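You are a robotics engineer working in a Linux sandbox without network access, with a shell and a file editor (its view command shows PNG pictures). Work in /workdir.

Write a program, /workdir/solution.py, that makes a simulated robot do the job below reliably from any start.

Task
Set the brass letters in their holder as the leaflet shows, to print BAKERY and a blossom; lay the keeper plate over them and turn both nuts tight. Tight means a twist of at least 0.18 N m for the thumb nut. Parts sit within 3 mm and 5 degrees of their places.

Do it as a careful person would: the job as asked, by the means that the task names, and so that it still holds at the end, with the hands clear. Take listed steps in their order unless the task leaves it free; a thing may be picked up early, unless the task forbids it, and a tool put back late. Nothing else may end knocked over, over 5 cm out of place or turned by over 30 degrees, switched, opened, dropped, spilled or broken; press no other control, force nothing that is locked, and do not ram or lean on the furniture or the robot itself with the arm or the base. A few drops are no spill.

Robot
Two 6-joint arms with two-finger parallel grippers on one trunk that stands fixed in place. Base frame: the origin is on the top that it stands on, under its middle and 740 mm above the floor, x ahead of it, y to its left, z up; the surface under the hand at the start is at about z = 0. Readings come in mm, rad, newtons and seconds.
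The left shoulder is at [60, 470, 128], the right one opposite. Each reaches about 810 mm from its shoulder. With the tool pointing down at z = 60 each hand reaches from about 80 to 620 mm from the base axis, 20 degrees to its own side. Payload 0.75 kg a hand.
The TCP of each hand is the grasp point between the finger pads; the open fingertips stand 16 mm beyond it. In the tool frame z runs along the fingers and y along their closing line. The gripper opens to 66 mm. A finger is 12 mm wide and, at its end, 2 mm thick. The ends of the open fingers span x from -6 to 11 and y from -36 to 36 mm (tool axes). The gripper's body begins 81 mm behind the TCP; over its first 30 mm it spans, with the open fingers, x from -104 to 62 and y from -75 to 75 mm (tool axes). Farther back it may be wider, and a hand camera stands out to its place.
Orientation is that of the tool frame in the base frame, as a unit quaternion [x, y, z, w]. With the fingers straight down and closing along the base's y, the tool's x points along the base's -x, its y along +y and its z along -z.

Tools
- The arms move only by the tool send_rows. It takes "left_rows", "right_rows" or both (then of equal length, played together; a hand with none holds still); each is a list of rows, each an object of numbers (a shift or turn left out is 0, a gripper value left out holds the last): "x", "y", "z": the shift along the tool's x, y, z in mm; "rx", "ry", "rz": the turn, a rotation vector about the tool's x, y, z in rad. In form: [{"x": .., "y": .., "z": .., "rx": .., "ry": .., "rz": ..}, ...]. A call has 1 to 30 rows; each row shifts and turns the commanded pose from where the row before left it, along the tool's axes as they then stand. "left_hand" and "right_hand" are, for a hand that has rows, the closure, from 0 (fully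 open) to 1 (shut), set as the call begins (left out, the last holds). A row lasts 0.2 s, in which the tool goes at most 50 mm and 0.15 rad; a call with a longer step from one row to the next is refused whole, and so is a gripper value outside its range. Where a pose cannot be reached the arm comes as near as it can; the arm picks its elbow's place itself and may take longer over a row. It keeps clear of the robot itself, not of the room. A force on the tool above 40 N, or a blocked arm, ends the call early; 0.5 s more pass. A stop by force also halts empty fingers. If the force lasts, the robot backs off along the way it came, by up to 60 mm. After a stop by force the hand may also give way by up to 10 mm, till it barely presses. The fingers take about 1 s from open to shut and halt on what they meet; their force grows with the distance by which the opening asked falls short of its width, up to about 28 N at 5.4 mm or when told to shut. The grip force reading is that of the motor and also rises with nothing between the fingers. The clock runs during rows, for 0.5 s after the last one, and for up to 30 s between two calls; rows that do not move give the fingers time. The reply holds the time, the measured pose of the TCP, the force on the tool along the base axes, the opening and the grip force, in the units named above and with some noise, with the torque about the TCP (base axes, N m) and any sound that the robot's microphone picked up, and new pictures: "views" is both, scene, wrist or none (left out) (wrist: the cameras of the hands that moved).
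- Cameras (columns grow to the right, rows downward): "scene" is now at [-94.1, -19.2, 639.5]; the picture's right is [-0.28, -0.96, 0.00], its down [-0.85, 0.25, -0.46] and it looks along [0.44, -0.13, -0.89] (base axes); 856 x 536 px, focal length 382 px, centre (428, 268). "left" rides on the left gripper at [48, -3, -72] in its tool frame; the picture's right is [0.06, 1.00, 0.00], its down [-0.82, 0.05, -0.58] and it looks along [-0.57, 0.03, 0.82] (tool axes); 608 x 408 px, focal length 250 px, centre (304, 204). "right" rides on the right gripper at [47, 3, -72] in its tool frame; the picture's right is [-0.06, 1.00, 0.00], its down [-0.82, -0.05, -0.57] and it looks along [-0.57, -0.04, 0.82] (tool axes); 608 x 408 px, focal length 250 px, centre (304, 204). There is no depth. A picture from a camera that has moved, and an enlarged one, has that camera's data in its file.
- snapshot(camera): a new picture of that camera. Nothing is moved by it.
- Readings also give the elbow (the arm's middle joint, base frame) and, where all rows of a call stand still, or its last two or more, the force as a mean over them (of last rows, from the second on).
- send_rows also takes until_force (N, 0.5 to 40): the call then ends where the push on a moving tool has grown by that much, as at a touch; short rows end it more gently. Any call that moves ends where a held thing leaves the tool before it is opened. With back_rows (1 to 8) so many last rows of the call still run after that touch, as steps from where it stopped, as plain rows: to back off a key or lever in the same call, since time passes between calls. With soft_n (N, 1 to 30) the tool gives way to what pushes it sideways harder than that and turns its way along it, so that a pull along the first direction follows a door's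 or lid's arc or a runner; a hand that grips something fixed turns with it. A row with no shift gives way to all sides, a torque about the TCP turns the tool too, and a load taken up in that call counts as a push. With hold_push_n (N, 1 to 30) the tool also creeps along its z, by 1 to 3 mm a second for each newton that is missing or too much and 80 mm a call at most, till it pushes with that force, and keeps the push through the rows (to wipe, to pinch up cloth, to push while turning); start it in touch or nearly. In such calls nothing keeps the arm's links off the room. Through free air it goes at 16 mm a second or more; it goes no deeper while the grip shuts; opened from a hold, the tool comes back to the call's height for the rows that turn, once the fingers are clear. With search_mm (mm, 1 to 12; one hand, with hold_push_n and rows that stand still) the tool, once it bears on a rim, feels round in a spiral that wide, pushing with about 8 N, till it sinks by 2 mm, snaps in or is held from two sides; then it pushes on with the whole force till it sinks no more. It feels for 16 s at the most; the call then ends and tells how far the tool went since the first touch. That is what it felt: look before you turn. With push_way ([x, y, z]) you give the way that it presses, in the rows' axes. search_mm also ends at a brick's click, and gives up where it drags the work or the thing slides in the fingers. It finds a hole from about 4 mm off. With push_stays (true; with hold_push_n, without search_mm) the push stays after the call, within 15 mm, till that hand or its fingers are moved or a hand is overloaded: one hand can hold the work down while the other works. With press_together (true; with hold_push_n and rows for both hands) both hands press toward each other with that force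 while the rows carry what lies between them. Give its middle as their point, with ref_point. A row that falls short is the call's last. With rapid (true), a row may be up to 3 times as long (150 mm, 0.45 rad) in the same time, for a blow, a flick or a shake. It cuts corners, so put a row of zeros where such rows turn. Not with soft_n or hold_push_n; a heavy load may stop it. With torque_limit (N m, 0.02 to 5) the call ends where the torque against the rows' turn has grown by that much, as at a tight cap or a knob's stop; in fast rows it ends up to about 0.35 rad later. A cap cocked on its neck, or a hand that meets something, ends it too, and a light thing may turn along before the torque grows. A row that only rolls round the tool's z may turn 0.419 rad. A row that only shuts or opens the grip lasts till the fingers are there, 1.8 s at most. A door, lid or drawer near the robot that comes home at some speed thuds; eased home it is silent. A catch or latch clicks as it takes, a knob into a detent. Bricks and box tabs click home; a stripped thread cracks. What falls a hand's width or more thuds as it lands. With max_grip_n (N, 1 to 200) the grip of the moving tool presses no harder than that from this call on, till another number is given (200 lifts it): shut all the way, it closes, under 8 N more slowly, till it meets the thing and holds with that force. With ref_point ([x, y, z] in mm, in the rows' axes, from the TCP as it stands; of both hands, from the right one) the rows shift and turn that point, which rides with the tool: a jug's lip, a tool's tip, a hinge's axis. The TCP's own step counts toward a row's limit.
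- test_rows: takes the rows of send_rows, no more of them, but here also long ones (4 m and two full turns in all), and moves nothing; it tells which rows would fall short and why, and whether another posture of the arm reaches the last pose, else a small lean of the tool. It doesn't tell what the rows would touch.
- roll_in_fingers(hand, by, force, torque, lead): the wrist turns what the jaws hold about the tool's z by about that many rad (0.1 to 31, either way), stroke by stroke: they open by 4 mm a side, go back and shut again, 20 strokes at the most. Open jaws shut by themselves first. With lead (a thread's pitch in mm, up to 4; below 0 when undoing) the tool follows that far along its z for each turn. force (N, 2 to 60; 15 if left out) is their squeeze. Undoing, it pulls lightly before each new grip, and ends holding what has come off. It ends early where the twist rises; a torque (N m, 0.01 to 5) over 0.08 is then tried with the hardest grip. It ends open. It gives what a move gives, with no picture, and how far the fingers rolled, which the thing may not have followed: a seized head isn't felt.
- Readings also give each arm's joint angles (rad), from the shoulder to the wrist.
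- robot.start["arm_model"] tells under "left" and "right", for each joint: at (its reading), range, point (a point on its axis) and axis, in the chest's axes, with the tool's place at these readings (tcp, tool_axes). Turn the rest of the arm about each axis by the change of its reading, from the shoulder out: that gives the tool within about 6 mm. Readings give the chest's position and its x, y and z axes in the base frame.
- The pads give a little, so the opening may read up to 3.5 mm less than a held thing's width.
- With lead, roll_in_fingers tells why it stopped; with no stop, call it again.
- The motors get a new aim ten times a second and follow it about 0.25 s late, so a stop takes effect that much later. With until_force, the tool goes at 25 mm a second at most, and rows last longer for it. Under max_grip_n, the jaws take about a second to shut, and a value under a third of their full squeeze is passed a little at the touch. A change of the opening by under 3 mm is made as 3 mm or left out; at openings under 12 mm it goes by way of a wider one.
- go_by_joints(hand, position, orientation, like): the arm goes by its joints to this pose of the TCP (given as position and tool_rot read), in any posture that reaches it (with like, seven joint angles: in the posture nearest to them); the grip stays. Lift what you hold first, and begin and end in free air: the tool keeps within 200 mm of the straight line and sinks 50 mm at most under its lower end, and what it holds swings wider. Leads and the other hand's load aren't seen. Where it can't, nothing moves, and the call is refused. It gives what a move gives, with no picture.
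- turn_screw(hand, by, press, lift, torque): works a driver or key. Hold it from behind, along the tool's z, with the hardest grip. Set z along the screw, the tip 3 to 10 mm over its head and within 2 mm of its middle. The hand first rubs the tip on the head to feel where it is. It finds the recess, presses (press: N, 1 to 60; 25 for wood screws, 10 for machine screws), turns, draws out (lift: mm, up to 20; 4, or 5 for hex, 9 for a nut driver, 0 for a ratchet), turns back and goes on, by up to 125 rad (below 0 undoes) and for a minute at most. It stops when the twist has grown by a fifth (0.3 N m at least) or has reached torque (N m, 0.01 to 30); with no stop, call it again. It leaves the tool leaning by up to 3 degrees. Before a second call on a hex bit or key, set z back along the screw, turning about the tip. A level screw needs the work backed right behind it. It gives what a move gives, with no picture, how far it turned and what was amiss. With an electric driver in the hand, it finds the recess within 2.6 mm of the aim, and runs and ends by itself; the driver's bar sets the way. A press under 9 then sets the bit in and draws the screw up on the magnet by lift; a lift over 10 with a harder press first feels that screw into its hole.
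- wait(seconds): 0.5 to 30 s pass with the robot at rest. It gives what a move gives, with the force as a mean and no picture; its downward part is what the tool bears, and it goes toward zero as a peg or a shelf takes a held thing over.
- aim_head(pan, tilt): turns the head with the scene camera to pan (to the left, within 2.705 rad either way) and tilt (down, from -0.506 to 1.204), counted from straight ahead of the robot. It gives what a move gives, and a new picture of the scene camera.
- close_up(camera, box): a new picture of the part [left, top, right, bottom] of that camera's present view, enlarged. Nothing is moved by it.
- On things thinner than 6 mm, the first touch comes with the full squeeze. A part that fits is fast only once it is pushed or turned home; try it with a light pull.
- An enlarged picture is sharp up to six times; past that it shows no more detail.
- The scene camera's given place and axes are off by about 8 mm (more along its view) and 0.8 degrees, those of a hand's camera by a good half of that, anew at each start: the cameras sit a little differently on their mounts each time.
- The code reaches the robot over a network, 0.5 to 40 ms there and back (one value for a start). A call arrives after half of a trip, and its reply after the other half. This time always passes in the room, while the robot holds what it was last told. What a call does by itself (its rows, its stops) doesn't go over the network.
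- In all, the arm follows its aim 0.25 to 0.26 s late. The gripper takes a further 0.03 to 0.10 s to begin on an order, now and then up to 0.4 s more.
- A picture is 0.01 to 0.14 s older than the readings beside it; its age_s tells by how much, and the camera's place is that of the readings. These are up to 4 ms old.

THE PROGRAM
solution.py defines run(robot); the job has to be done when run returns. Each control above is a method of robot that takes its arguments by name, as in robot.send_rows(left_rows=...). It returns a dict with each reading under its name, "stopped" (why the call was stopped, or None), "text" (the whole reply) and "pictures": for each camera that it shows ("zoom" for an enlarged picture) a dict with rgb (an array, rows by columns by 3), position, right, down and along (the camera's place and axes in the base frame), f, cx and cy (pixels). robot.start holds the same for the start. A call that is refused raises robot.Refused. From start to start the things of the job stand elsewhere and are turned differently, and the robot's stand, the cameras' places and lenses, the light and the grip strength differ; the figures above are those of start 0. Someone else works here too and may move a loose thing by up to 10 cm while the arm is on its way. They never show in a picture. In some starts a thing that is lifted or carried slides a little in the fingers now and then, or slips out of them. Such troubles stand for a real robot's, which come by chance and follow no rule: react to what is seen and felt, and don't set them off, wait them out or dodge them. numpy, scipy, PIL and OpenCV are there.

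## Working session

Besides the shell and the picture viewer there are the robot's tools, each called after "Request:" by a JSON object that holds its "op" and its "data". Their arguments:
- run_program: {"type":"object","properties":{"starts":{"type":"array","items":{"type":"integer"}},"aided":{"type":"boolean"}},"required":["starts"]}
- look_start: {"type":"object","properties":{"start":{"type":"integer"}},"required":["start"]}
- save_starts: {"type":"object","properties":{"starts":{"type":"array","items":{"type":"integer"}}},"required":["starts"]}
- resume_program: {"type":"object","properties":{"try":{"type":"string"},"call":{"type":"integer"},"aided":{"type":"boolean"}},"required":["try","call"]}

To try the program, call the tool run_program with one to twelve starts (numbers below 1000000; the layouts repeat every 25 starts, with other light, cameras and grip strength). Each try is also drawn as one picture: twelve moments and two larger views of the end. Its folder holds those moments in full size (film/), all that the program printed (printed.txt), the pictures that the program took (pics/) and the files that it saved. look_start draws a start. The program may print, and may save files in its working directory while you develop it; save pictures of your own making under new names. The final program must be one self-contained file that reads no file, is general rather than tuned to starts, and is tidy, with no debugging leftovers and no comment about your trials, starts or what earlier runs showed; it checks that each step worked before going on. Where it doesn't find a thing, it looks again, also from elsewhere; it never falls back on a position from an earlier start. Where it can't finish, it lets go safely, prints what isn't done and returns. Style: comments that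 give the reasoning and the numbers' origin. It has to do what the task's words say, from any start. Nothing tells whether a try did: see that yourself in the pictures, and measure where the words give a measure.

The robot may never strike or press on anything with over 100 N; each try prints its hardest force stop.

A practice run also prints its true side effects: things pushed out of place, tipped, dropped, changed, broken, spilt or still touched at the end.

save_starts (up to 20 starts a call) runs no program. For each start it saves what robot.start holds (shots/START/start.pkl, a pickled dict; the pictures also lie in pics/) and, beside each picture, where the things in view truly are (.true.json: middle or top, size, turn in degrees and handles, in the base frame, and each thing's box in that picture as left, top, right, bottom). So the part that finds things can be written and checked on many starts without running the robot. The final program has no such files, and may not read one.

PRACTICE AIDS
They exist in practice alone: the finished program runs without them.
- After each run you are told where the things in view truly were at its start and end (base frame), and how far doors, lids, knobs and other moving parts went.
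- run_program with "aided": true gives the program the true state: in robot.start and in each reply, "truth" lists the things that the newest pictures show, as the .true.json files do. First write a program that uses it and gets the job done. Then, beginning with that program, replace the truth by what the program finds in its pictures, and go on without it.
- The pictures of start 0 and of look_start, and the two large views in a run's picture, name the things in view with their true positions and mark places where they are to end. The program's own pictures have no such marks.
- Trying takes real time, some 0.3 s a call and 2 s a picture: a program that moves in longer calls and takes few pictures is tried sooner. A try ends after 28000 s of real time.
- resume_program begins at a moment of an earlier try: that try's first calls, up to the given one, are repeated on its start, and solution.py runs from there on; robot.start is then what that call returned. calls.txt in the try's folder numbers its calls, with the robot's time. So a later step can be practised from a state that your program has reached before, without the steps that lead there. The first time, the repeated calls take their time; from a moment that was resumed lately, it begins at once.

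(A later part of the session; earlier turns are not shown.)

View /workdir/runs/088_start184/film.png

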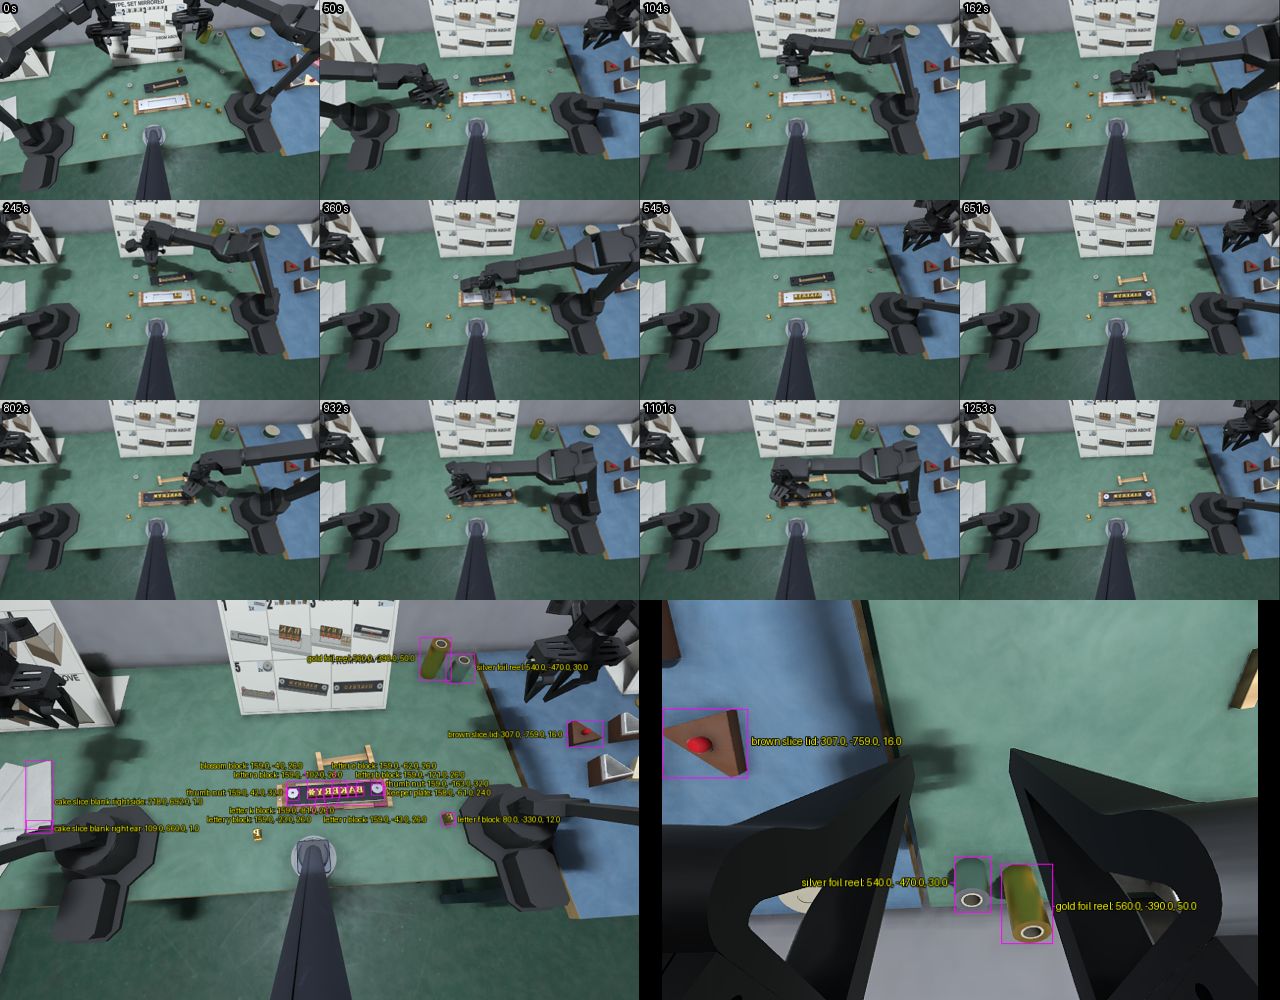

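Request:
{"op": "run_program", "data": {"starts": [185,186,188,189,190,191,192,193,194,195,196,197]}}

```text
start 185: the program ran to its end; ended at 1226 s after 695 calls; force stops 0; side effects: none; picture: runs/089_start185/film.png
truly, at the start (base frame, mm): letter b block middle [202.0, 290.0, 12.0], turned 10.0 degrees; letter a block middle [36.0, -158.0, 12.0], turned 11.0 degrees; letter k block middle [83.0, 206.0, 12.0], turned -45.0 degrees; letter e block middle [99.0, 160.0, 12.0], turned -87.0 degrees; letter r block middle [193.0, -299.0, 12.0], turned 141.0 degrees; letter y block middle [265.0, 132.0, 12.0], turned -110.0 degrees; blossom block middle [258.0, -272.0, 12.0], turned -15.0 degrees; keeper plate middle [293.0, -114.0, 17.0], turned -89.0 degrees; thumb nut middle [79.0, -49.0, 5.0], turned 31.0 degrees; thumb nut middle [18.0, -301.0, 5.0], turned -155.0 degrees; leaflet middle [473.0, -109.0, 133.0], turned -96.0 degrees; gold foil reel middle [560.0, -440.0, 50.0], turned 90.0 degrees; keeper rest middle [293.0, -114.0, 7.0], turned -89.0 degrees; silver foil reel middle [540.0, -520.0, 30.0], turned 90.0 degrees; type holder middle [160.0, -110.0, 20.0], turned -90.0 degrees; letter f block middle [80.0, -380.0, 12.0], turned -85.0 degrees
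truly, at the end (base frame, mm): letter b block middle [159.0, -171.0, 26.0], turned -90.0 degrees; letter a block middle [159.0, -152.0, 26.0], turned -90.0 degrees; letter k block middle [159.0, -131.0, 26.0], turned -90.0 degrees; letter e block middle [159.0, -112.0, 26.0], turned -90.0 degrees; letter r block middle [159.0, -93.0, 26.0], turned -90.0 degrees; letter y block middle [159.0, -74.0, 26.0], turned -90.0 degrees; blossom block middle [159.0, -54.0, 26.0], turned -90.0 degrees; keeper plate middle [160.0, -111.0, 24.0], turned -90.0 degrees; thumb nut middle [159.0, -8.0, 32.0], turned 179.0 degrees; thumb nut middle [159.0, -213.0, 32.0], turned -172.0 degrees; cake slice blank right side middle [218.0, 642.0, 1.0], turned to -0.0 degrees (shut 90.0, open 0.0); letter f block middle [80.0, -380.0, 12.0], turned -85.0 degrees; cake slice blank right ear middle [109.0, 610.0, 1.0], turned to -0.0 degrees (shut 107.0, open 0.0); cake slice blank middle [208.0, 700.0, 1.0], turned -90.0 degrees; silver foil reel middle [540.0, -520.0, 30.0], turned 90.0 degrees; gold foil reel middle [560.0, -440.0, 50.0], turned 90.0 degrees
truly, parts that move: cake slice blank right side turns from 90 (shut) to 0 (open) degrees: -0 at the start, -0 to -0 on the way, -0 at the end; cake slice blank right ear turns from 107 (shut) to 0 (open) degrees: -0 at the start, -0 to -0 on the way, -0 at the end
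Trying again: the K is not where it was.
Done.

start 186: the program ran to its end; ended at 1222 s after 703 calls; force stops 0; side effects: none; picture: runs/089_start186/film.png
truly, at the start (base frame, mm): letter b block middle [228.0, 61.0, 12.0], turned -2.0 degrees; letter a block middle [30.0, -234.0, 12.0], turned -177.0 degrees; letter k block middle [118.0, 243.0, 12.0], turned 165.0 degrees; letter e block middle [211.0, 227.0, 12.0], turned -110.0 degrees; letter r block middle [224.0, 3.0, 12.0], turned 158.0 degrees; letter y block middle [294.0, 104.0, 12.0], turned 152.0 degrees; blossom block middle [129.0, -332.0, 12.0], turned -90.0 degrees; keeper plate middle [288.0, -71.0, 17.0], turned -89.0 degrees; thumb nut middle [0.0, 186.0, 5.0], turned -18.0 degrees; thumb nut middle [334.0, -383.0, 5.0], turned -101.0 degrees; leaflet middle [447.0, -110.0, 133.0], turned -92.0 degrees; keeper rest middle [288.0, -71.0, 7.0], turned -89.0 degrees; type holder middle [160.0, -110.0, 20.0], turned -90.0 degrees; letter p block middle [70.0, 80.0, 12.0], turned -86.0 degrees
truly, at the end (base frame, mm): letter b block middle [159.0, -171.0, 26.0], turned -90.0 degrees; letter a block middle [159.0, -152.0, 26.0], turned -90.0 degrees; letter k block middle [159.0, -131.0, 26.0], turned -90.0 degrees; letter e block middle [159.0, -112.0, 26.0], turned -90.0 degrees; letter r block middle [159.0, -93.0, 26.0], turned -90.0 degrees; letter y block middle [159.0, -73.0, 26.0], turned -90.0 degrees; blossom block middle [159.0, -54.0, 26.0], turned -90.0 degrees; keeper plate middle [159.0, -112.0, 24.0], turned -90.0 degrees; thumb nut middle [159.0, -8.0, 32.0], turned -35.0 degrees; thumb nut middle [159.0, -213.0, 32.0], turned 104.0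 degrees; cake slice blank right side middle [218.0, 642.0, 1.0], turned to -0.0 degrees (shut 90.0, open 0.0); letter f block middle [80.0, -380.0, 12.0], turned -85.0 degrees; cake slice blank right ear middle [109.0, 610.0, 1.0], turned to -0.0 degrees (shut 107.0, open 0.0); cake slice blank middle [208.0, 700.0, 1.0], turned -90.0 degrees; silver foil reel middle [540.0, -520.0, 30.0], turned 90.0 degrees; gold foil reel middle [560.0, -440.0, 50.0], turned 90.0 degrees
truly, parts that move: cake slice blank right side turns from 90 (shut) to 0 (open) degrees: -0 at the start, -0 to -0 on the way, -0 at the end; cake slice blank right ear turns from 107 (shut) to 0 (open) degrees: -0 at the start, -0 to -0 on the way, -0 at the end
Trying again: the Y is not where it was.
Done.

start 188: the program ran to its end; ended at 1599 s after 950 calls; force stops 0; side effects: none; picture: runs/089_start188/film.png
truly, at the start (base frame, mm): letter b block middle [150.0, 193.0, 12.0], turned -45.0 degrees; letter a block middle [241.0, -248.0, 12.0], turned -23.0 degrees; letter k block middle [163.0, 69.0, 12.0], turned 51.0 degrees; letter e block middle [128.0, 249.0, 12.0], turned 104.0 degrees; letter r block middle [7.0, -187.0, 12.0], turned -4.0 degrees; letter y block middle [263.0, 151.0, 12.0], turned -96.0 degrees; blossom block middle [153.0, -314.0, 12.0], turned -127.0 degrees; keeper plate middle [221.0, -82.0, 17.0], turned -92.0 degrees; thumb nut middle [34.0, 146.0, 5.0], turned 145.0 degrees; thumb nut middle [178.0, -386.0, 5.0], turned 12.0 degrees; leaflet middle [395.0, -142.0, 133.0], turned -87.0 degrees; keeper rest middle [221.0, -82.0, 7.0], turned -92.0 degrees; type holder middle [110.0, -110.0, 20.0], turned -90.0 degrees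; letter p block middle [20.0, 80.0, 12.0], turned -86.0 degrees; gold foil reel middle [510.0, -440.0, 50.0], turned 90.0 degrees; letter f block middle [30.0, -380.0, 12.0], turned -85.0 degrees
truly, at the end (base frame, mm): letter b block middle [109.0, -171.0, 26.0], turned -90.0 degrees; letter a block middle [109.0, -152.0, 26.0], turned -90.0 degrees; letter k block middle [109.0, -131.0, 26.0], turned -90.0 degrees; letter e block middle [109.0, -112.0, 26.0], turned -90.0 degrees; letter r block middle [109.0, -93.0, 26.0], turned -90.0 degrees; letter y block middle [109.0, -72.0, 26.0], turned -90.0 degrees; blossom block middle [109.0, -52.0, 26.0], turned 90.0 degrees; keeper plate middle [109.0, -110.0, 24.0], turned -90.0 degrees; thumb nut middle [110.0, -8.0, 32.0], turned 150.0 degrees; thumb nut middle [109.0, -213.0, 32.0], turned 24.0 degrees; cake slice blank right side middle [168.0, 642.0, 1.0], turned to -0.0 degrees (shut 90.0, open 0.0); silver foil reel middle [490.0, -520.0, 30.0], turned 90.0 degrees; gold foil reel middle [510.0, -440.0, 50.0], turned 90.0 degrees; leaflet middle [459.0, 700.0, 133.0], turned -90.0 degrees; cake slice blank right ear middle [59.0, 610.0, 1.0], turned to -0.0 degrees (shut 107.0, open 0.0); letter f block middle [30.0, -380.0, 12.0], turned -85.0 degrees
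truly, parts that move: cake slice blank right side turns from 90 (shut) to 0 (open) degrees: -0 at the start, -0 to -0 on the way, -0 at the end; cake slice blank right ear turns from 107 (shut) to 0 (open) degrees: -0 at the start, -0 to -0 on the way, -0 at the end
Trying again: the blossom sits badly in the fingers.
Done.

start 189: the program ran to its end; ended at 1256 s after 716 calls; force stops 0; side effects: none; picture: runs/089_start189/film.png
truly, at the start (base frame, mm): letter b block middle [165.0, 238.0, 12.0], turned 40.0 degrees; letter a block middle [300.0, -363.0, 12.0], turned 15.0 degrees; letter k block middle [165.0, 154.0, 12.0], turned -177.0 degrees; letter e block middle [325.0, 92.0, 12.0], turned 87.0 degrees; letter r block middle [259.0, -266.0, 12.0], turned 3.0 degrees; letter y block middle [12.0, 341.0, 12.0], turned -44.0 degrees; blossom block middle [45.0, -287.0, 12.0], turned -172.0 degrees; keeper plate middle [251.0, -23.0, 17.0], turned -95.0 degrees; thumb nut middle [328.0, -81.0, 5.0], turned 19.0 degrees; thumb nut middle [228.0, -338.0, 5.0], turned 45.0 degrees; leaflet middle [474.0, -124.0, 133.0], turned -87.0 degrees; keeper rest middle [251.0, -23.0, 7.0], turned -95.0 degrees; type holder middle [160.0, -60.0, 20.0], turned -90.0 degrees; gold foil reel middle [560.0, -390.0, 50.0], turned 90.0 degrees; letter f block middle [80.0, -330.0, 12.0], turned -85.0 degrees; letter p block middle [70.0, 130.0, 12.0], turned -86.0 degrees
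truly, at the end (base frame, mm): letter b block middle [159.0, -121.0, 26.0], turned -90.0 degrees; letter a block middle [159.0, -102.0, 26.0], turned -90.0 degrees; letter k block middle [159.0, -81.0, 26.0], turned -90.0 degrees; letter e block middle [159.0, -62.0, 26.0], turned -90.0 degrees; letter r block middle [159.0, -43.0, 26.0], turned -90.0 degrees; letter y block middle [159.0, -23.0, 26.0], turned -90.0 degrees; blossom block middle [159.0, -4.0, 26.0], turned -90.0 degrees; keeper plate middle [158.0, -60.0, 24.0], turned -90.0 degrees; thumb nut middle [159.0, 42.0, 32.0], turned -59.0 degrees; thumb nut middle [159.0, -163.0, 32.0], turned 21.0 degrees; cake slice blank right side middle [218.0, 692.0, 1.0], turned to -0.0 degrees (shut 90.0, open 0.0); letter f block middle [80.0, -330.0, 12.0], turned -85.0 degrees; cake slice blank right ear middle [109.0, 660.0, 1.0], turned to -0.0 degrees (shut 107.0, open 0.0); silver foil reel middle [540.0, -470.0, 30.0], turned 90.0 degrees; gold foil reel middle [560.0, -390.0, 50.0], turned 90.0 degrees; brown slice lid middle [307.0, -759.0, 16.0], turned -170.0 degrees
truly, parts that move: cake slice blank right side turns from 90 (shut) to 0 (open) degrees: -0 at the start, -0 to -0 on the way, -0 at the end; cake slice blank right ear turns from 107 (shut) to 0 (open) degrees: -0 at the start, -0 to -0 on the way, -0 at the end
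Trying again: the R is not where it was.
Done.

start 190: the program ran to its end; ended at 1272 s after 740 calls; force stops 0; side effects: none; picture: runs/089_start190/film.png
truly, at the start (base frame, mm): letter b block middle [221.0, 98.0, 12.0], turned 98.0 degrees; letter a block middle [-62.0, -54.0, 12.0], turned -167.0 degrees; letter k block middle [45.0, 220.0, 12.0], turned -53.0 degrees; letter e block middle [183.0, -14.0, 12.0], turned -163.0 degrees; letter r block middle [209.0, -389.0, 12.0], turned -139.0 degrees; letter y block middle [210.0, 193.0, 12.0], turned 31.0 degrees; blossom block middle [162.0, -246.0, 12.0], turned -56.0 degrees; keeper plate middle [254.0, -46.0, 17.0], turned -89.0 degrees; thumb nut middle [322.0, 153.0, 5.0], turned -37.0 degrees; thumb nut middle [-31.0, -332.0, 5.0], turned -57.0 degrees; leaflet middle [437.0, -118.0, 133.0], turned -96.0 degrees; keeper rest middle [254.0, -46.0, 7.0], turned -89.0 degrees; gold foil reel middle [510.0, -390.0, 50.0], turned 90.0 degrees; type holder middle [110.0, -60.0, 20.0], turned -90.0 degrees; silver foil reel middle [490.0, -470.0, 30.0], turned 90.0 degrees; letter p block middle [20.0, 130.0, 12.0], turned -86.0 degrees
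truly, at the end (base frame, mm): letter b block middle [109.0, -120.0, 26.0], turned -90.0 degrees; letter a block middle [109.0, -101.0, 26.0], turned -90.0 degrees; letter k block middle [109.0, -81.0, 26.0], turned -90.0 degrees; letter e block middle [109.0, -62.0, 26.0], turned -90.0 degrees; letter r block middle [109.0, -43.0, 26.0], turned -90.0 degrees; letter y block middle [109.0, -23.0, 26.0], turned -90.0 degrees; blossom block middle [109.0, -3.0, 26.0], turned -90.0 degrees; keeper plate middle [110.0, -60.0, 24.0], turned -90.0 degrees; thumb nut middle [110.0, 42.0, 32.0], turned 35.0 degrees; thumb nut middle [109.0, -163.0, 32.0], turned -82.0 degrees; silver foil reel middle [490.0, -470.0, 30.0], turned 90.0 degrees; gold foil reel middle [510.0, -390.0, 50.0], turned 90.0 degrees; cake slice blank right side middle [168.0, 692.0, 1.0], turned to -0.0 degrees (shut 90.0, open 0.0); letter f block middle [30.0, -330.0, 12.0], turned -85.0 degrees; cake slice blank right ear middle [59.0, 660.0, 1.0], turned to -0.0 degrees (shut 107.0, open 0.0); brown slice lid middle [257.0, -759.0, 16.0], turned -170.0 degrees
truly, parts that move: cake slice blank right side turns from 90 (shut) to 0 (open) degrees: -0 at the start, -0 to -0 on the way, -0 at the end; cake slice blank right ear turns from 107 (shut) to 0 (open) degrees: -0 at the start, -0 to -0 on the way, -0 at the end
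Done.

start 191: the program ran to its end; ended at 1163 s after 634 calls; force stops 0; side effects: none; picture: runs/089_start191/film.png
truly, at the start (base frame, mm): letter b block middle [44.0, 220.0, 12.0], turned -90.0 degrees; letter a block middle [236.0, -286.0, 12.0], turned 82.0 degrees; letter k block middle [41.0, 120.0, 12.0], turned -59.0 degrees; letter e block middle [98.0, 128.0, 12.0], turned 132.0 degrees; letter r block middle [233.0, -93.0, 12.0], turned 170.0 degrees; letter y block middle [129.0, 79.0, 12.0], turned -108.0 degrees; blossom block middle [234.0, -388.0, 12.0], turned 157.0 degrees; keeper plate middle [317.0, -151.0, 17.0], turned -98.0 degrees; thumb nut middle [281.0, 184.0, 5.0], turned 113.0 degrees; thumb nut middle [215.0, -452.0, 5.0], turned 15.0 degrees; keeper rest middle [317.0, -151.0, 7.0], turned -98.0 degrees; leaflet middle [487.0, -28.0, 133.0], turned -92.0 degrees; type holder middle [160.0, -110.0, 20.0], turned -90.0 degrees; letter p block middle [70.0, 80.0, 12.0], turned -86.0 degrees; letter f block middle [80.0, -380.0, 12.0], turned -85.0 degrees; gold foil reel middle [560.0, -440.0, 50.0], turned 90.0 degrees
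truly, at the end (base frame, mm): letter b block middle [159.0, -171.0, 26.0], turned -90.0 degrees; letter a block middle [159.0, -152.0, 26.0], turned -90.0 degrees; letter k block middle [159.0, -131.0, 26.0], turned -90.0 degrees; letter e block middle [159.0, -112.0, 26.0], turned -90.0 degrees; letter r block middle [159.0, -93.0, 26.0], turned -90.0 degrees; letter y block middle [159.0, -73.0, 26.0], turned -90.0 degrees; blossom block middle [159.0, -54.0, 26.0], turned 90.0 degrees; keeper plate middle [159.0, -111.0, 24.0], turned -90.0 degrees; thumb nut middle [159.0, -8.0, 32.0], turned -180.0 degrees; thumb nut middle [159.0, -213.0, 32.0], turned 73.0 degrees; cake slice blank right side middle [218.0, 642.0, 1.0], turned to -0.0 degrees (shut 90.0, open 0.0); letter f block middle [80.0, -380.0, 12.0], turned -85.0 degrees; cake slice blank right ear middle [109.0, 610.0, 1.0], turned to -0.0 degrees (shut 107.0, open 0.0); cake slice blank middle [208.0, 700.0, 1.0], turned -90.0 degrees; silver foil reel middle [540.0, -520.0, 30.0], turned 90.0 degrees; gold foil reel middle [560.0, -440.0, 50.0], turned 90.0 degrees
truly, parts that move: cake slice blank right side turns from 90 (shut) to 0 (open) degrees: -0 at the start, -0 to -0 on the way, -0 at the end; cake slice blank right ear turns from 107 (shut) to 0 (open) degrees: -0 at the start, -0 to -0 on the way, -0 at the end
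Trying again: the B is not where it was.
Done.

start 192: the program ran to its end; ended at 1303 s after 735 calls; force stops 0; side effects: none; picture: runs/089_start192/film.png
truly, at the start (base frame, mm): letter b block middle [143.0, 83.0, 12.0], turned -89.0 degrees; letter a block middle [278.0, -331.0, 12.0], turned 171.0 degrees; letter k block middle [-1.0, 114.0, 12.0], turned -107.0 degrees; letter e block middle [265.0, 93.0, 12.0], turned -64.0 degrees; letter r block middle [-1.0, -189.0, 12.0], turned 89.0 degrees; letter y block middle [49.0, 169.0, 12.0], turned 80.0 degrees; blossom block middle [50.0, -124.0, 12.0], turned -148.0 degrees; keeper plate middle [268.0, -110.0, 17.0], turned -90.0 degrees; thumb nut middle [314.0, 240.0, 5.0], turned 103.0 degrees; thumb nut middle [131.0, -311.0, 5.0], turned -63.0 degrees; leaflet middle [487.0, -128.0, 133.0], turned -94.0 degrees; keeper rest middle [268.0, -110.0, 7.0], turned -90.0 degrees; type holder middle [160.0, -110.0, 20.0], turned -90.0 degrees; letter p block middle [70.0, 80.0, 12.0], turned -86.0 degrees; letter f block middle [80.0, -380.0, 12.0], turned -85.0 degrees; gold foil reel middle [560.0, -440.0, 50.0], turned 90.0 degrees
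truly, at the end (base frame, mm): letter b block middle [159.0, -171.0, 26.0], turned -90.0 degrees; letter a block middle [159.0, -152.0, 26.0], turned -90.0 degrees; letter k block middle [159.0, -131.0, 26.0], turned -90.0 degrees; letter e block middle [159.0, -112.0, 26.0], turned -90.0 degrees; letter r block middle [159.0, -93.0, 26.0], turned -90.0 degrees; letter y block middle [159.0, -73.0, 26.0], turned -90.0 degrees; blossom block middle [159.0, -54.0, 26.0], turned -90.0 degrees; keeper plate middle [160.0, -111.0, 24.0], turned -90.0 degrees; thumb nut middle [159.0, -8.0, 32.0], turned 176.0 degrees; thumb nut middle [159.0, -213.0, 32.0], turned -82.0 degrees; cake slice blank right side middle [217.0, 643.0, 1.0], turned to -0.0 degrees (shut 90.0, open 0.0); letter f block middle [80.0, -380.0, 12.0], turned -85.0 degrees; cake slice blank right ear middle [109.0, 610.0, 1.0], turned to -0.0 degrees (shut 107.0, open 0.0); cake slice blank middle [207.0, 700.0, 1.0], turned -90.0 degrees; silver foil reel middle [540.0, -520.0, 30.0], turned 90.0 degrees; gold foil reel middle [560.0, -440.0, 50.0], turned 90.0 degrees
truly, parts that move: cake slice blank right side turns from 90 (shut) to 0 (open) degrees: -0 at the start, -0 to -0 on the way, -0 at the end; cake slice blank right ear turns from 107 (shut) to 0 (open) degrees: -0 at the start, -0 to -0 on the way, -0 at the end
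Trying again: the B is not where it was.
Done.

start 193: the program ran to its end; ended at 1224 s after 707 calls; force stops 0; side effects: none; picture: runs/089_start193/film.png
truly, at the start (base frame, mm): letter b block middle [230.0, -37.0, 12.0], turned 87.0 degrees; letter a block middle [36.0, -94.0, 12.0], turned -90.0 degrees; letter k block middle [54.0, 273.0, 12.0], turned 37.0 degrees; letter e block middle [82.0, 192.0, 12.0], turned 113.0 degrees; letter r block middle [226.0, -336.0, 12.0], turned -66.0 degrees; letter y block middle [31.0, 190.0, 12.0], turned -143.0 degrees; blossom block middle [28.0, -279.0, 12.0], turned 54.0 degrees; keeper plate middle [323.0, -108.0, 17.0], turned -82.0 degrees; thumb nut middle [217.0, 200.0, 5.0], turned -121.0 degrees; thumb nut middle [84.0, -279.0, 5.0], turned 116.0 degrees; keeper rest middle [323.0, -108.0, 7.0], turned -82.0 degrees; type holder middle [160.0, -110.0, 20.0], turned -90.0 degrees; leaflet middle [496.0, -131.0, 133.0], turned -93.0 degrees; letter p block middle [70.0, 80.0, 12.0], turned -86.0 degrees; letter f block middle [80.0, -380.0, 12.0], turned -85.0 degrees; gold foil reel middle [560.0, -440.0, 50.0], turned 90.0 degrees
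truly, at the end (base frame, mm): letter b block middle [160.0, -171.0, 26.0], turned -90.0 degrees; letter a block middle [159.0, -152.0, 26.0], turned -90.0 degrees; letter k block middle [159.0, -131.0, 26.0], turned -90.0 degrees; letter e block middle [159.0, -112.0, 26.0], turned -90.0 degrees; letter r block middle [159.0, -93.0, 26.0], turned -90.0 degrees; letter y block middle [159.0, -73.0, 26.0], turned -90.0 degrees; blossom block middle [159.0, -54.0, 26.0], turned 90.0 degrees; keeper plate middle [160.0, -111.0, 24.0], turned -90.0 degrees; thumb nut middle [159.0, -8.0, 32.0], turned -49.0 degrees; thumb nut middle [159.0, -213.0, 32.0], turned 97.0 degrees; cake slice blank right side middle [217.0, 643.0, 1.0], turned to -0.0 degrees (shut 90.0, open 0.0); letter f block middle [80.0, -380.0, 12.0], turned -85.0 degrees; cake slice blank right ear middle [109.0, 610.0, 1.0], turned to -0.0 degrees (shut 107.0, open 0.0); silver foil reel middle [540.0, -520.0, 30.0], turned 90.0 degrees; gold foil reel middle [560.0, -440.0, 50.0], turned 90.0 degrees; leaflet middle [508.0, 700.0, 133.0], turned -90.0 degrees
truly, parts that move: cake slice blank right side turns from 90 (shut) to 0 (open) degrees: -0 at the start, -0 to -0 on the way, -0 at the end; cake slice blank right ear turns from 107 (shut) to 0 (open) degrees: -0 at the start, -0 to -0 on the way, -0 at the end
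Done.

start 194: the program ran to its end; ended at 692 s after 454 calls; force stops 0; side effects: none; picture: runs/089_start194/film.png
truly, at the start (base frame, mm): letter b block middle [253.0, -48.0, 12.0], turned -100.0 degrees; letter a block middle [204.0, -274.0, 12.0], turned 168.0 degrees; letter k block middle [189.0, 154.0, 12.0], turned 7.0 degrees; letter e block middle [53.0, -123.0, 12.0], turned -92.0 degrees; letter r block middle [1.0, -123.0, 12.0], turned -20.0 degrees; letter y block middle [23.0, 145.0, 12.0], turned -156.0 degrees; blossom block middle [422.0, -348.0, 12.0], turned 50.0 degrees; keeper plate middle [276.0, -214.0, 17.0], turned -93.0 degrees; thumb nut middle [185.0, 233.0, 5.0], turned 121.0 degrees; thumb nut middle [218.0, -396.0, 5.0], turned -154.0 degrees; keeper rest middle [276.0, -214.0, 7.0], turned -93.0 degrees; leaflet middle [509.0, -45.0, 133.0], turned -91.0 degrees; gold foil reel middle [560.0, -440.0, 50.0], turned 90.0 degrees; type holder middle [160.0, -110.0, 20.0], turned -90.0 degrees; letter p block middle [70.0, 80.0, 12.0], turned -86.0 degrees; letter f block middle [80.0, -380.0, 12.0], turned -85.0 degrees
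truly, at the end (base frame, mm): letter b block middle [159.0, -171.0, 26.0], turned -90.0 degrees; letter a block middle [159.0, -152.0, 26.0], turned -90.0 degrees; letter k block middle [159.0, -131.0, 26.0], turned -90.0 degrees; letter e block middle [159.0, -112.0, 26.0], turned -90.0 degrees; letter r block middle [159.0, -93.0, 26.0], turned -90.0 degrees; letter y block middle [159.0, -73.0, 26.0], turned -89.0 degrees; blossom block middle [159.0, -54.0, 26.0], turned -89.0 degrees; keeper plate middle [160.0, -111.0, 24.0], turned -90.0 degrees; thumb nut middle [185.0, 233.0, 5.0], turned 121.0 degrees; thumb nut middle [129.0, -211.0, 26.0], turned 152.0 degrees; cake slice blank right side middle [218.0, 642.0, 1.0], turned to -0.0 degrees (shut 90.0, open 0.0); letter f block middle [80.0, -380.0, 12.0], turned -85.0 degrees; cake slice blank right ear middle [109.0, 610.0, 1.0], turned to -0.0 degrees (shut 107.0, open 0.0); cake slice blank middle [208.0, 700.0, 1.0], turned -90.0 degrees; silver foil reel middle [540.0, -520.0, 30.0], turned 90.0 degrees; keeper rest middle [275.0, -214.0, 7.0], turned -93.0 degrees
truly, parts that move: cake slice blank right side turns from 90 (shut) to 0 (open) degrees: -0 at the start, -0 to -0 on the way, -0 at the end; cake slice blank right ear turns from 107 (shut) to 0 (open) degrees: -0 at the start, -0 to -0 on the way, -0 at the end
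Trying again: the right arm stopped in row 4 (right hand): the held thing left the tool.
Trying again: the right arm stopped in row 4 (right hand): the held thing left the tool.
Trying again: the right arm stopped in row 7 (right hand): the held thing left the tool.
Trying again: no hand can get at the fallen part.
Trying again: no hand can get at the fallen part.
Trying again: no hand can get at the fallen part.
Trying again: no hand can get at the fallen part.
Trying again: no hand can get at the fallen part.
Trying again: no hand can get at the fallen part.
Trying again: no hand can get at the fallen part.
Trying again: no hand can get at the fallen part.
Trying again: no hand can get at the fallen part.
Trying again: no hand can get at the fallen part.
Trying again: no hand can get at the fallen part.
Not done: tighten the right nut, tighten the left nut

start 195: the program ran to its end; ended at 1164 s after 662 calls; force stops 0; side effects: none; picture: runs/089_start195/film.png
truly, at the start (base frame, mm): letter b block middle [37.0, 127.0, 12.0], turned -28.0 degrees; letter a block middle [-14.0, -137.0, 12.0], turned 26.0 degrees; letter k block middle [119.0, 140.0, 12.0], turned 152.0 degrees; letter e block middle [238.0, 115.0, 12.0], turned -21.0 degrees; letter r block middle [18.0, -270.0, 12.0], turned -163.0 degrees; letter y block middle [128.0, 310.0, 12.0], turned 104.0 degrees; blossom block middle [257.0, -381.0, 12.0], turned 114.0 degrees; keeper plate middle [276.0, -171.0, 17.0], turned -80.0 degrees; thumb nut middle [120.0, 221.0, 5.0], turned 145.0 degrees; thumb nut middle [184.0, -340.0, 5.0], turned -23.0 degrees; leaflet middle [508.0, 700.0, 133.0], turned -90.0 degrees; keeper rest middle [276.0, -171.0, 7.0],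 turned -80.0 degrees; gold foil reel middle [560.0, -440.0, 50.0], turned 90.0 degrees; leaflet middle [482.0, -65.0, 133.0], turned -82.0 degrees; silver foil reel middle [540.0, -520.0, 30.0], turned 90.0 degrees; cake slice blank right side middle [217.0, 643.0, 1.0], turned to -0.0 degrees (shut 90.0, open 0.0)
truly, at the end (base frame, mm): letter b block middle [159.0, -171.0, 26.0], turned -90.0 degrees; letter a block middle [159.0, -152.0, 26.0], turned -90.0 degrees; letter k block middle [159.0, -131.0, 26.0], turned -90.0 degrees; letter e block middle [159.0, -112.0, 26.0], turned -90.0 degrees; letter r block middle [159.0, -93.0, 26.0], turned -90.0 degrees; letter y block middle [159.0, -73.0, 26.0], turned -90.0 degrees; blossom block middle [159.0, -54.0, 26.0], turned 90.0 degrees; keeper plate middle [160.0, -110.0, 24.0], turned -90.0 degrees; thumb nut middle [159.0, -8.0, 32.0], turned -126.0 degrees; thumb nut middle [159.0, -213.0, 32.0], turned -42.0 degrees; letter f block middle [80.0, -380.0, 12.0], turned -85.0 degrees; cake slice blank right side middle [217.0, 643.0, 1.0], turned to -0.0 degrees (shut 90.0, open 0.0); cake slice blank right ear middle [109.0, 610.0, 1.0], turned to -0.0 degrees (shut 107.0, open 0.0); silver foil reel middle [540.0, -520.0, 30.0], turned 90.0 degrees; gold foil reel middle [560.0, -440.0, 50.0], turned 90.0 degrees; cake slice blank middle [207.0, 700.0, 1.0], turned -90.0 degrees
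truly, parts that move: cake slice blank right side turns from 90 (shut) to 0 (open) degrees: -0 at the start, -0 to -0 on the way, -0 at the end; cake slice blank heel wall turns from 90 (shut) to 0 (open) degrees: -0 at the start, -0 to -0 on the way, -0 at the end; cake slice blank right ear turns from 107 (shut) to 0 (open) degrees: -0 at the start, -0 to -0 on the way, -0 at the end
Done.

start 196: the program ran to its end; ended at 1702 s after 935 calls; force stops 0; side effects: none; picture: runs/089_start196/film.png
truly, at the start (base frame, mm): letter b block middle [208.0, 184.0, 12.0], turned 46.0 degrees; letter a block middle [144.0, -361.0, 12.0], turned -61.0 degrees; letter k block middle [97.0, 188.0, 12.0], turned 122.0 degrees; letter e block middle [4.0, 138.0, 12.0], turned 153.0 degrees; letter r block middle [270.0, -263.0, 12.0], turned 119.0 degrees; letter y block middle [312.0, 173.0, 12.0], turned 118.0 degrees; blossom block middle [21.0, -212.0, 12.0], turned 134.0 degrees; keeper plate middle [273.0, -61.0, 17.0], turned -78.0 degrees; thumb nut middle [264.0, 102.0, 5.0], turned 60.0 degrees; thumb nut middle [75.0, -200.0, 5.0], turned -48.0 degrees; leaflet middle [510.0, -172.0, 133.0], turned -94.0 degrees; keeper rest middle [273.0, -61.0, 7.0], turned -78.0 degrees; type holder middle [160.0, -110.0, 20.0], turned -90.0 degrees; letter p block middle [70.0, 80.0, 12.0], turned -86.0 degrees; letter f block middle [80.0, -380.0, 12.0], turned -85.0 degrees; gold foil reel middle [560.0, -440.0, 50.0], turned 90.0 degrees
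truly, at the end (base frame, mm): letter b block middle [159.0, -170.0, 26.0], turned -90.0 degrees; letter a block middle [159.0, -152.0, 26.0], turned -90.0 degrees; letter k block middle [159.0, -131.0, 26.0], turned -90.0 degrees; letter e block middle [159.0, -112.0, 26.0], turned -90.0 degrees; letter r block middle [159.0, -93.0, 26.0], turned -90.0 degrees; letter y block middle [159.0, -73.0, 26.0], turned -90.0 degrees; blossom block middle [159.0, -53.0, 26.0], turned 90.0 degrees; keeper plate middle [159.0, -110.0, 24.0], turned -90.0 degrees; thumb nut middle [159.0, -8.0, 32.0], turned 141.0 degrees; thumb nut middle [159.0, -213.0, 32.0], turned -66.0 degrees; cake slice blank right side middle [217.0, 643.0, 1.0], turned to -0.0 degrees (shut 90.0, open 0.0); letter f block middle [80.0, -380.0, 12.0], turned -85.0 degrees; cake slice blank right ear middle [109.0, 610.0, 1.0], turned to -0.0 degrees (shut 107.0, open 0.0); cake slice blank middle [207.0, 700.0, 1.0], turned -90.0 degrees; silver foil reel middle [540.0, -520.0, 30.0], turned 90.0 degrees; gold foil reel middle [560.0, -440.0, 50.0], turned 90.0 degrees
truly, parts that move: cake slice blank right side turns from 90 (shut) to 0 (open) degrees: -0 at the start, -0 to -0 on the way, -0 at the end; cake slice blank right ear turns from 107 (shut) to 0 (open) degrees: -0 at the start, -0 to -0 on the way, -0 at the end
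Trying again: the B is not where it was.
Trying again: the left arm stopped in row 6 (left hand): the held thing left the tool.
Trying again: the fingers didn't get down beside the E.
Done.

start 197: the program ran to its end; ended at 1527 s after 865 calls; force stops 0; side effects: none; picture: runs/089_start197/film.png
truly, at the start (base frame, mm): letter b block middle [34.0, 143.0, 12.0], turned 31.0 degrees; letter a block middle [213.0, -463.0, 12.0], turned 71.0 degrees; letter k block middle [110.0, 184.0, 12.0], turned -101.0 degrees; letter e block middle [309.0, 40.0, 12.0], turned 3.0 degrees; letter r block middle [230.0, -230.0, 12.0], turned 114.0 degrees; letter y block middle [7.0, 86.0, 12.0], turned 124.0 degrees; blossom block middle [314.0, -211.0, 12.0], turned 68.0 degrees; keeper plate middle [248.0, -78.0, 17.0], turned -88.0 degrees; thumb nut middle [264.0, 171.0, 5.0], turned 28.0 degrees; thumb nut middle [265.0, -348.0, 5.0], turned -77.0 degrees; leaflet middle [499.0, -112.0, 133.0], turned -96.0 degrees; keeper rest middle [248.0, -78.0, 7.0], turned -88.0 degrees; type holder middle [160.0, -110.0, 20.0], turned -90.0 degrees; letter p block middle [70.0, 80.0, 12.0], turned -86.0 degrees; letter f block middle [80.0, -380.0, 12.0], turned -85.0 degrees; gold foil reel middle [560.0, -440.0, 50.0], turned 90.0 degrees
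truly, at the end (base frame, mm): letter b block middle [159.0, -170.0, 26.0], turned -90.0 degrees; letter a block middle [159.0, -152.0, 26.0], turned -90.0 degrees; letter k block middle [159.0, -131.0, 26.0], turned -90.0 degrees; letter e block middle [159.0, -112.0, 26.0], turned -90.0 degrees; letter r block middle [159.0, -93.0, 26.0], turned -90.0 degrees; letter y block middle [159.0, -73.0, 26.0], turned -90.0 degrees; blossom block middle [159.0, -53.0, 26.0], turned 90.0 degrees; keeper plate middle [159.0, -111.0, 24.0], turned -90.0 degrees; thumb nut middle [159.0, -8.0, 32.0], turned 97.0 degrees; thumb nut middle [159.0, -213.0, 32.0], turned -98.0 degrees; cake slice blank right side middle [217.0, 643.0, 1.0], turned to -0.0 degrees (shut 90.0, open 0.0); letter f block middle [80.0, -380.0, 12.0], turned -85.0 degrees; cake slice blank right ear middle [109.0, 610.0, 1.0], turned to -0.0 degrees (shut 107.0, open 0.0); cake slice blank middle [207.0, 700.0, 1.0], turned -90.0 degrees; silver foil reel middle [540.0, -520.0, 30.0], turned 90.0 degrees; gold foil reel middle [560.0, -440.0, 50.0], turned 90.0 degrees
truly, parts that move: cake slice blank right side turns from 90 (shut) to 0 (open) degrees: -0 at the start, -0 to -0 on the way, -0 at the end; cake slice blank right ear turns from 107 (shut) to 0 (open) degrees: -0 at the start, -0 to -0 on the way, -0 at the end
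Trying again: the right arm stopped in row 4 (right hand): the held thing left the tool.
Done.
```

View /workdir/runs/089_start194/film.png

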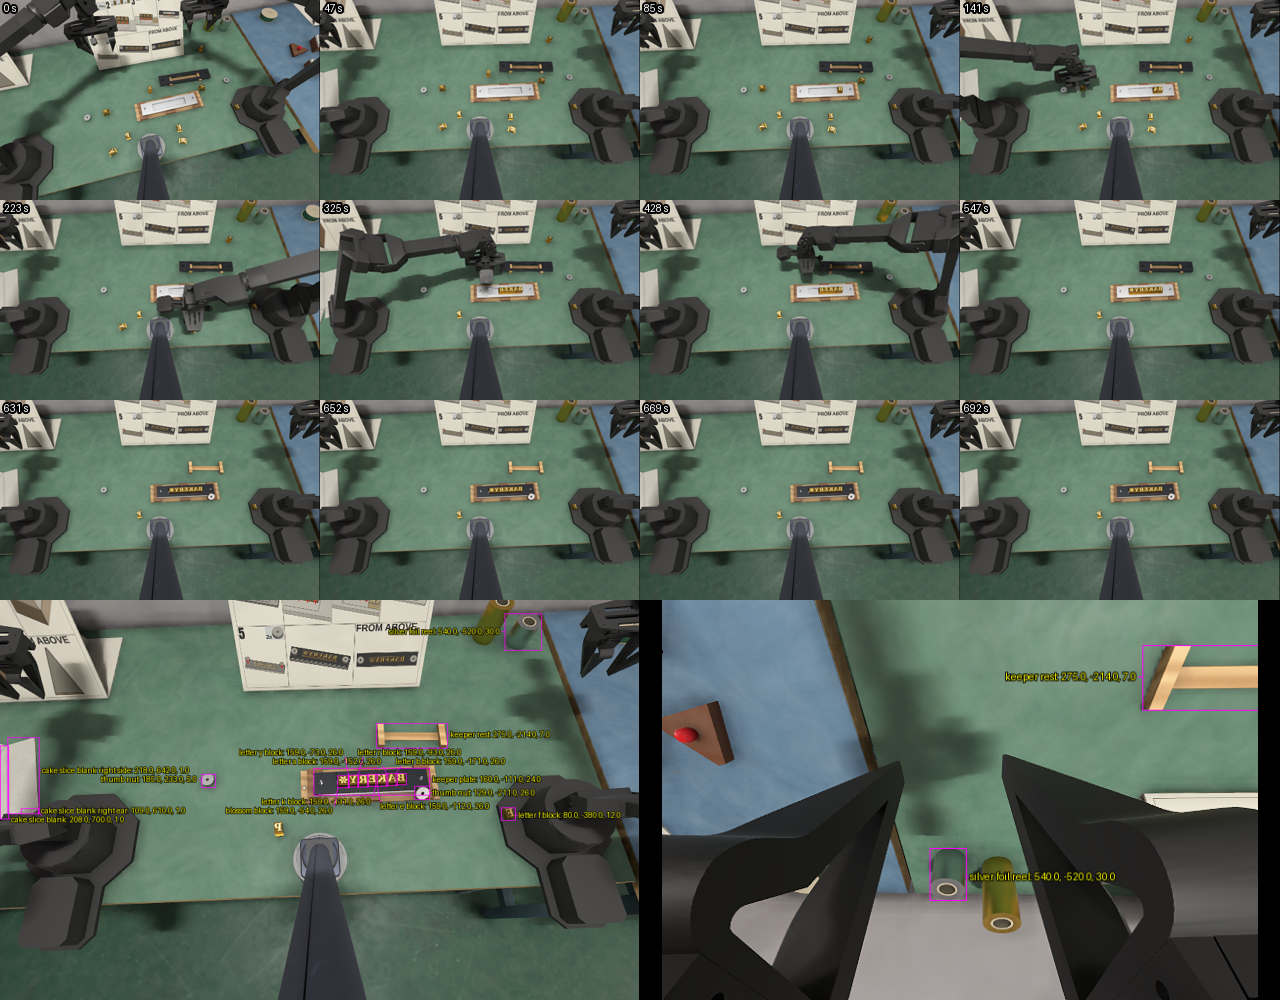

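```bash
cd /workdir && wc -l src/*.py && tail -60 runs/089_start194/calls.txt | cut -c1-220
```

```text
    7 src/p0_head.py
   82 src/p1_geom.py
  171 src/p2_vision.py
  178 src/p3_parts.py
  291 src/p4_scene.py
  300 src/p5_arm.py
  587 src/p6_job.py
 1616 total
395 632.7 s close_up
396 632.9 s close_up
397 633.2 s close_up
398 634.0 s close_up
399 636.0 s aim_head
400 637.9 s close_up
401 638.1 s close_up
402 638.4 s close_up
403 639.2 s close_up
404 641.3 s aim_head
405 643.1 s close_up
406 643.4 s close_up
407 643.7 s close_up
408 644.4 s close_up
409 646.4 s aim_head
410 648.3 s close_up
411 648.5 s close_up
412 648.9 s close_up
413 649.7 s close_up
414 651.8 s aim_head
415 653.8 s close_up
416 654.1 s close_up
417 654.4 s close_up
418 655.3 s close_up
419 657.4 s aim_head
420 659.2 s close_up
421 659.5 s close_up
422 659.9 s close_up
423 660.6 s close_up
424 661.2 s close_up
425 662.0 s close_up
426 664.1 s aim_head
427 666.1 s close_up
428 666.3 s close_up
429 666.7 s close_up
430 667.5 s close_up
431 669.5 s aim_head
432 671.3 s close_up
433 671.6 s close_up
434 671.9 s close_up
435 672.7 s close_up
436 674.8 s aim_head
437 676.7 s close_up
438 676.9 s close_up
439 677.2 s close_up
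440 678.0 s close_up
441 680.1 s aim_head
442 681.8 s close_up
443 682.0 s close_up
444 682.4 s close_up
445 683.2 s close_up
446 683.9 s close_up
447 684.7 s close_up
448 686.6 s aim_head
449 688.6 s close_up
450 688.9 s close_up
451 689.2 s close_up
452 690.0 s close_up
453 690.7 s close_up
454 691.6 s close_up
```

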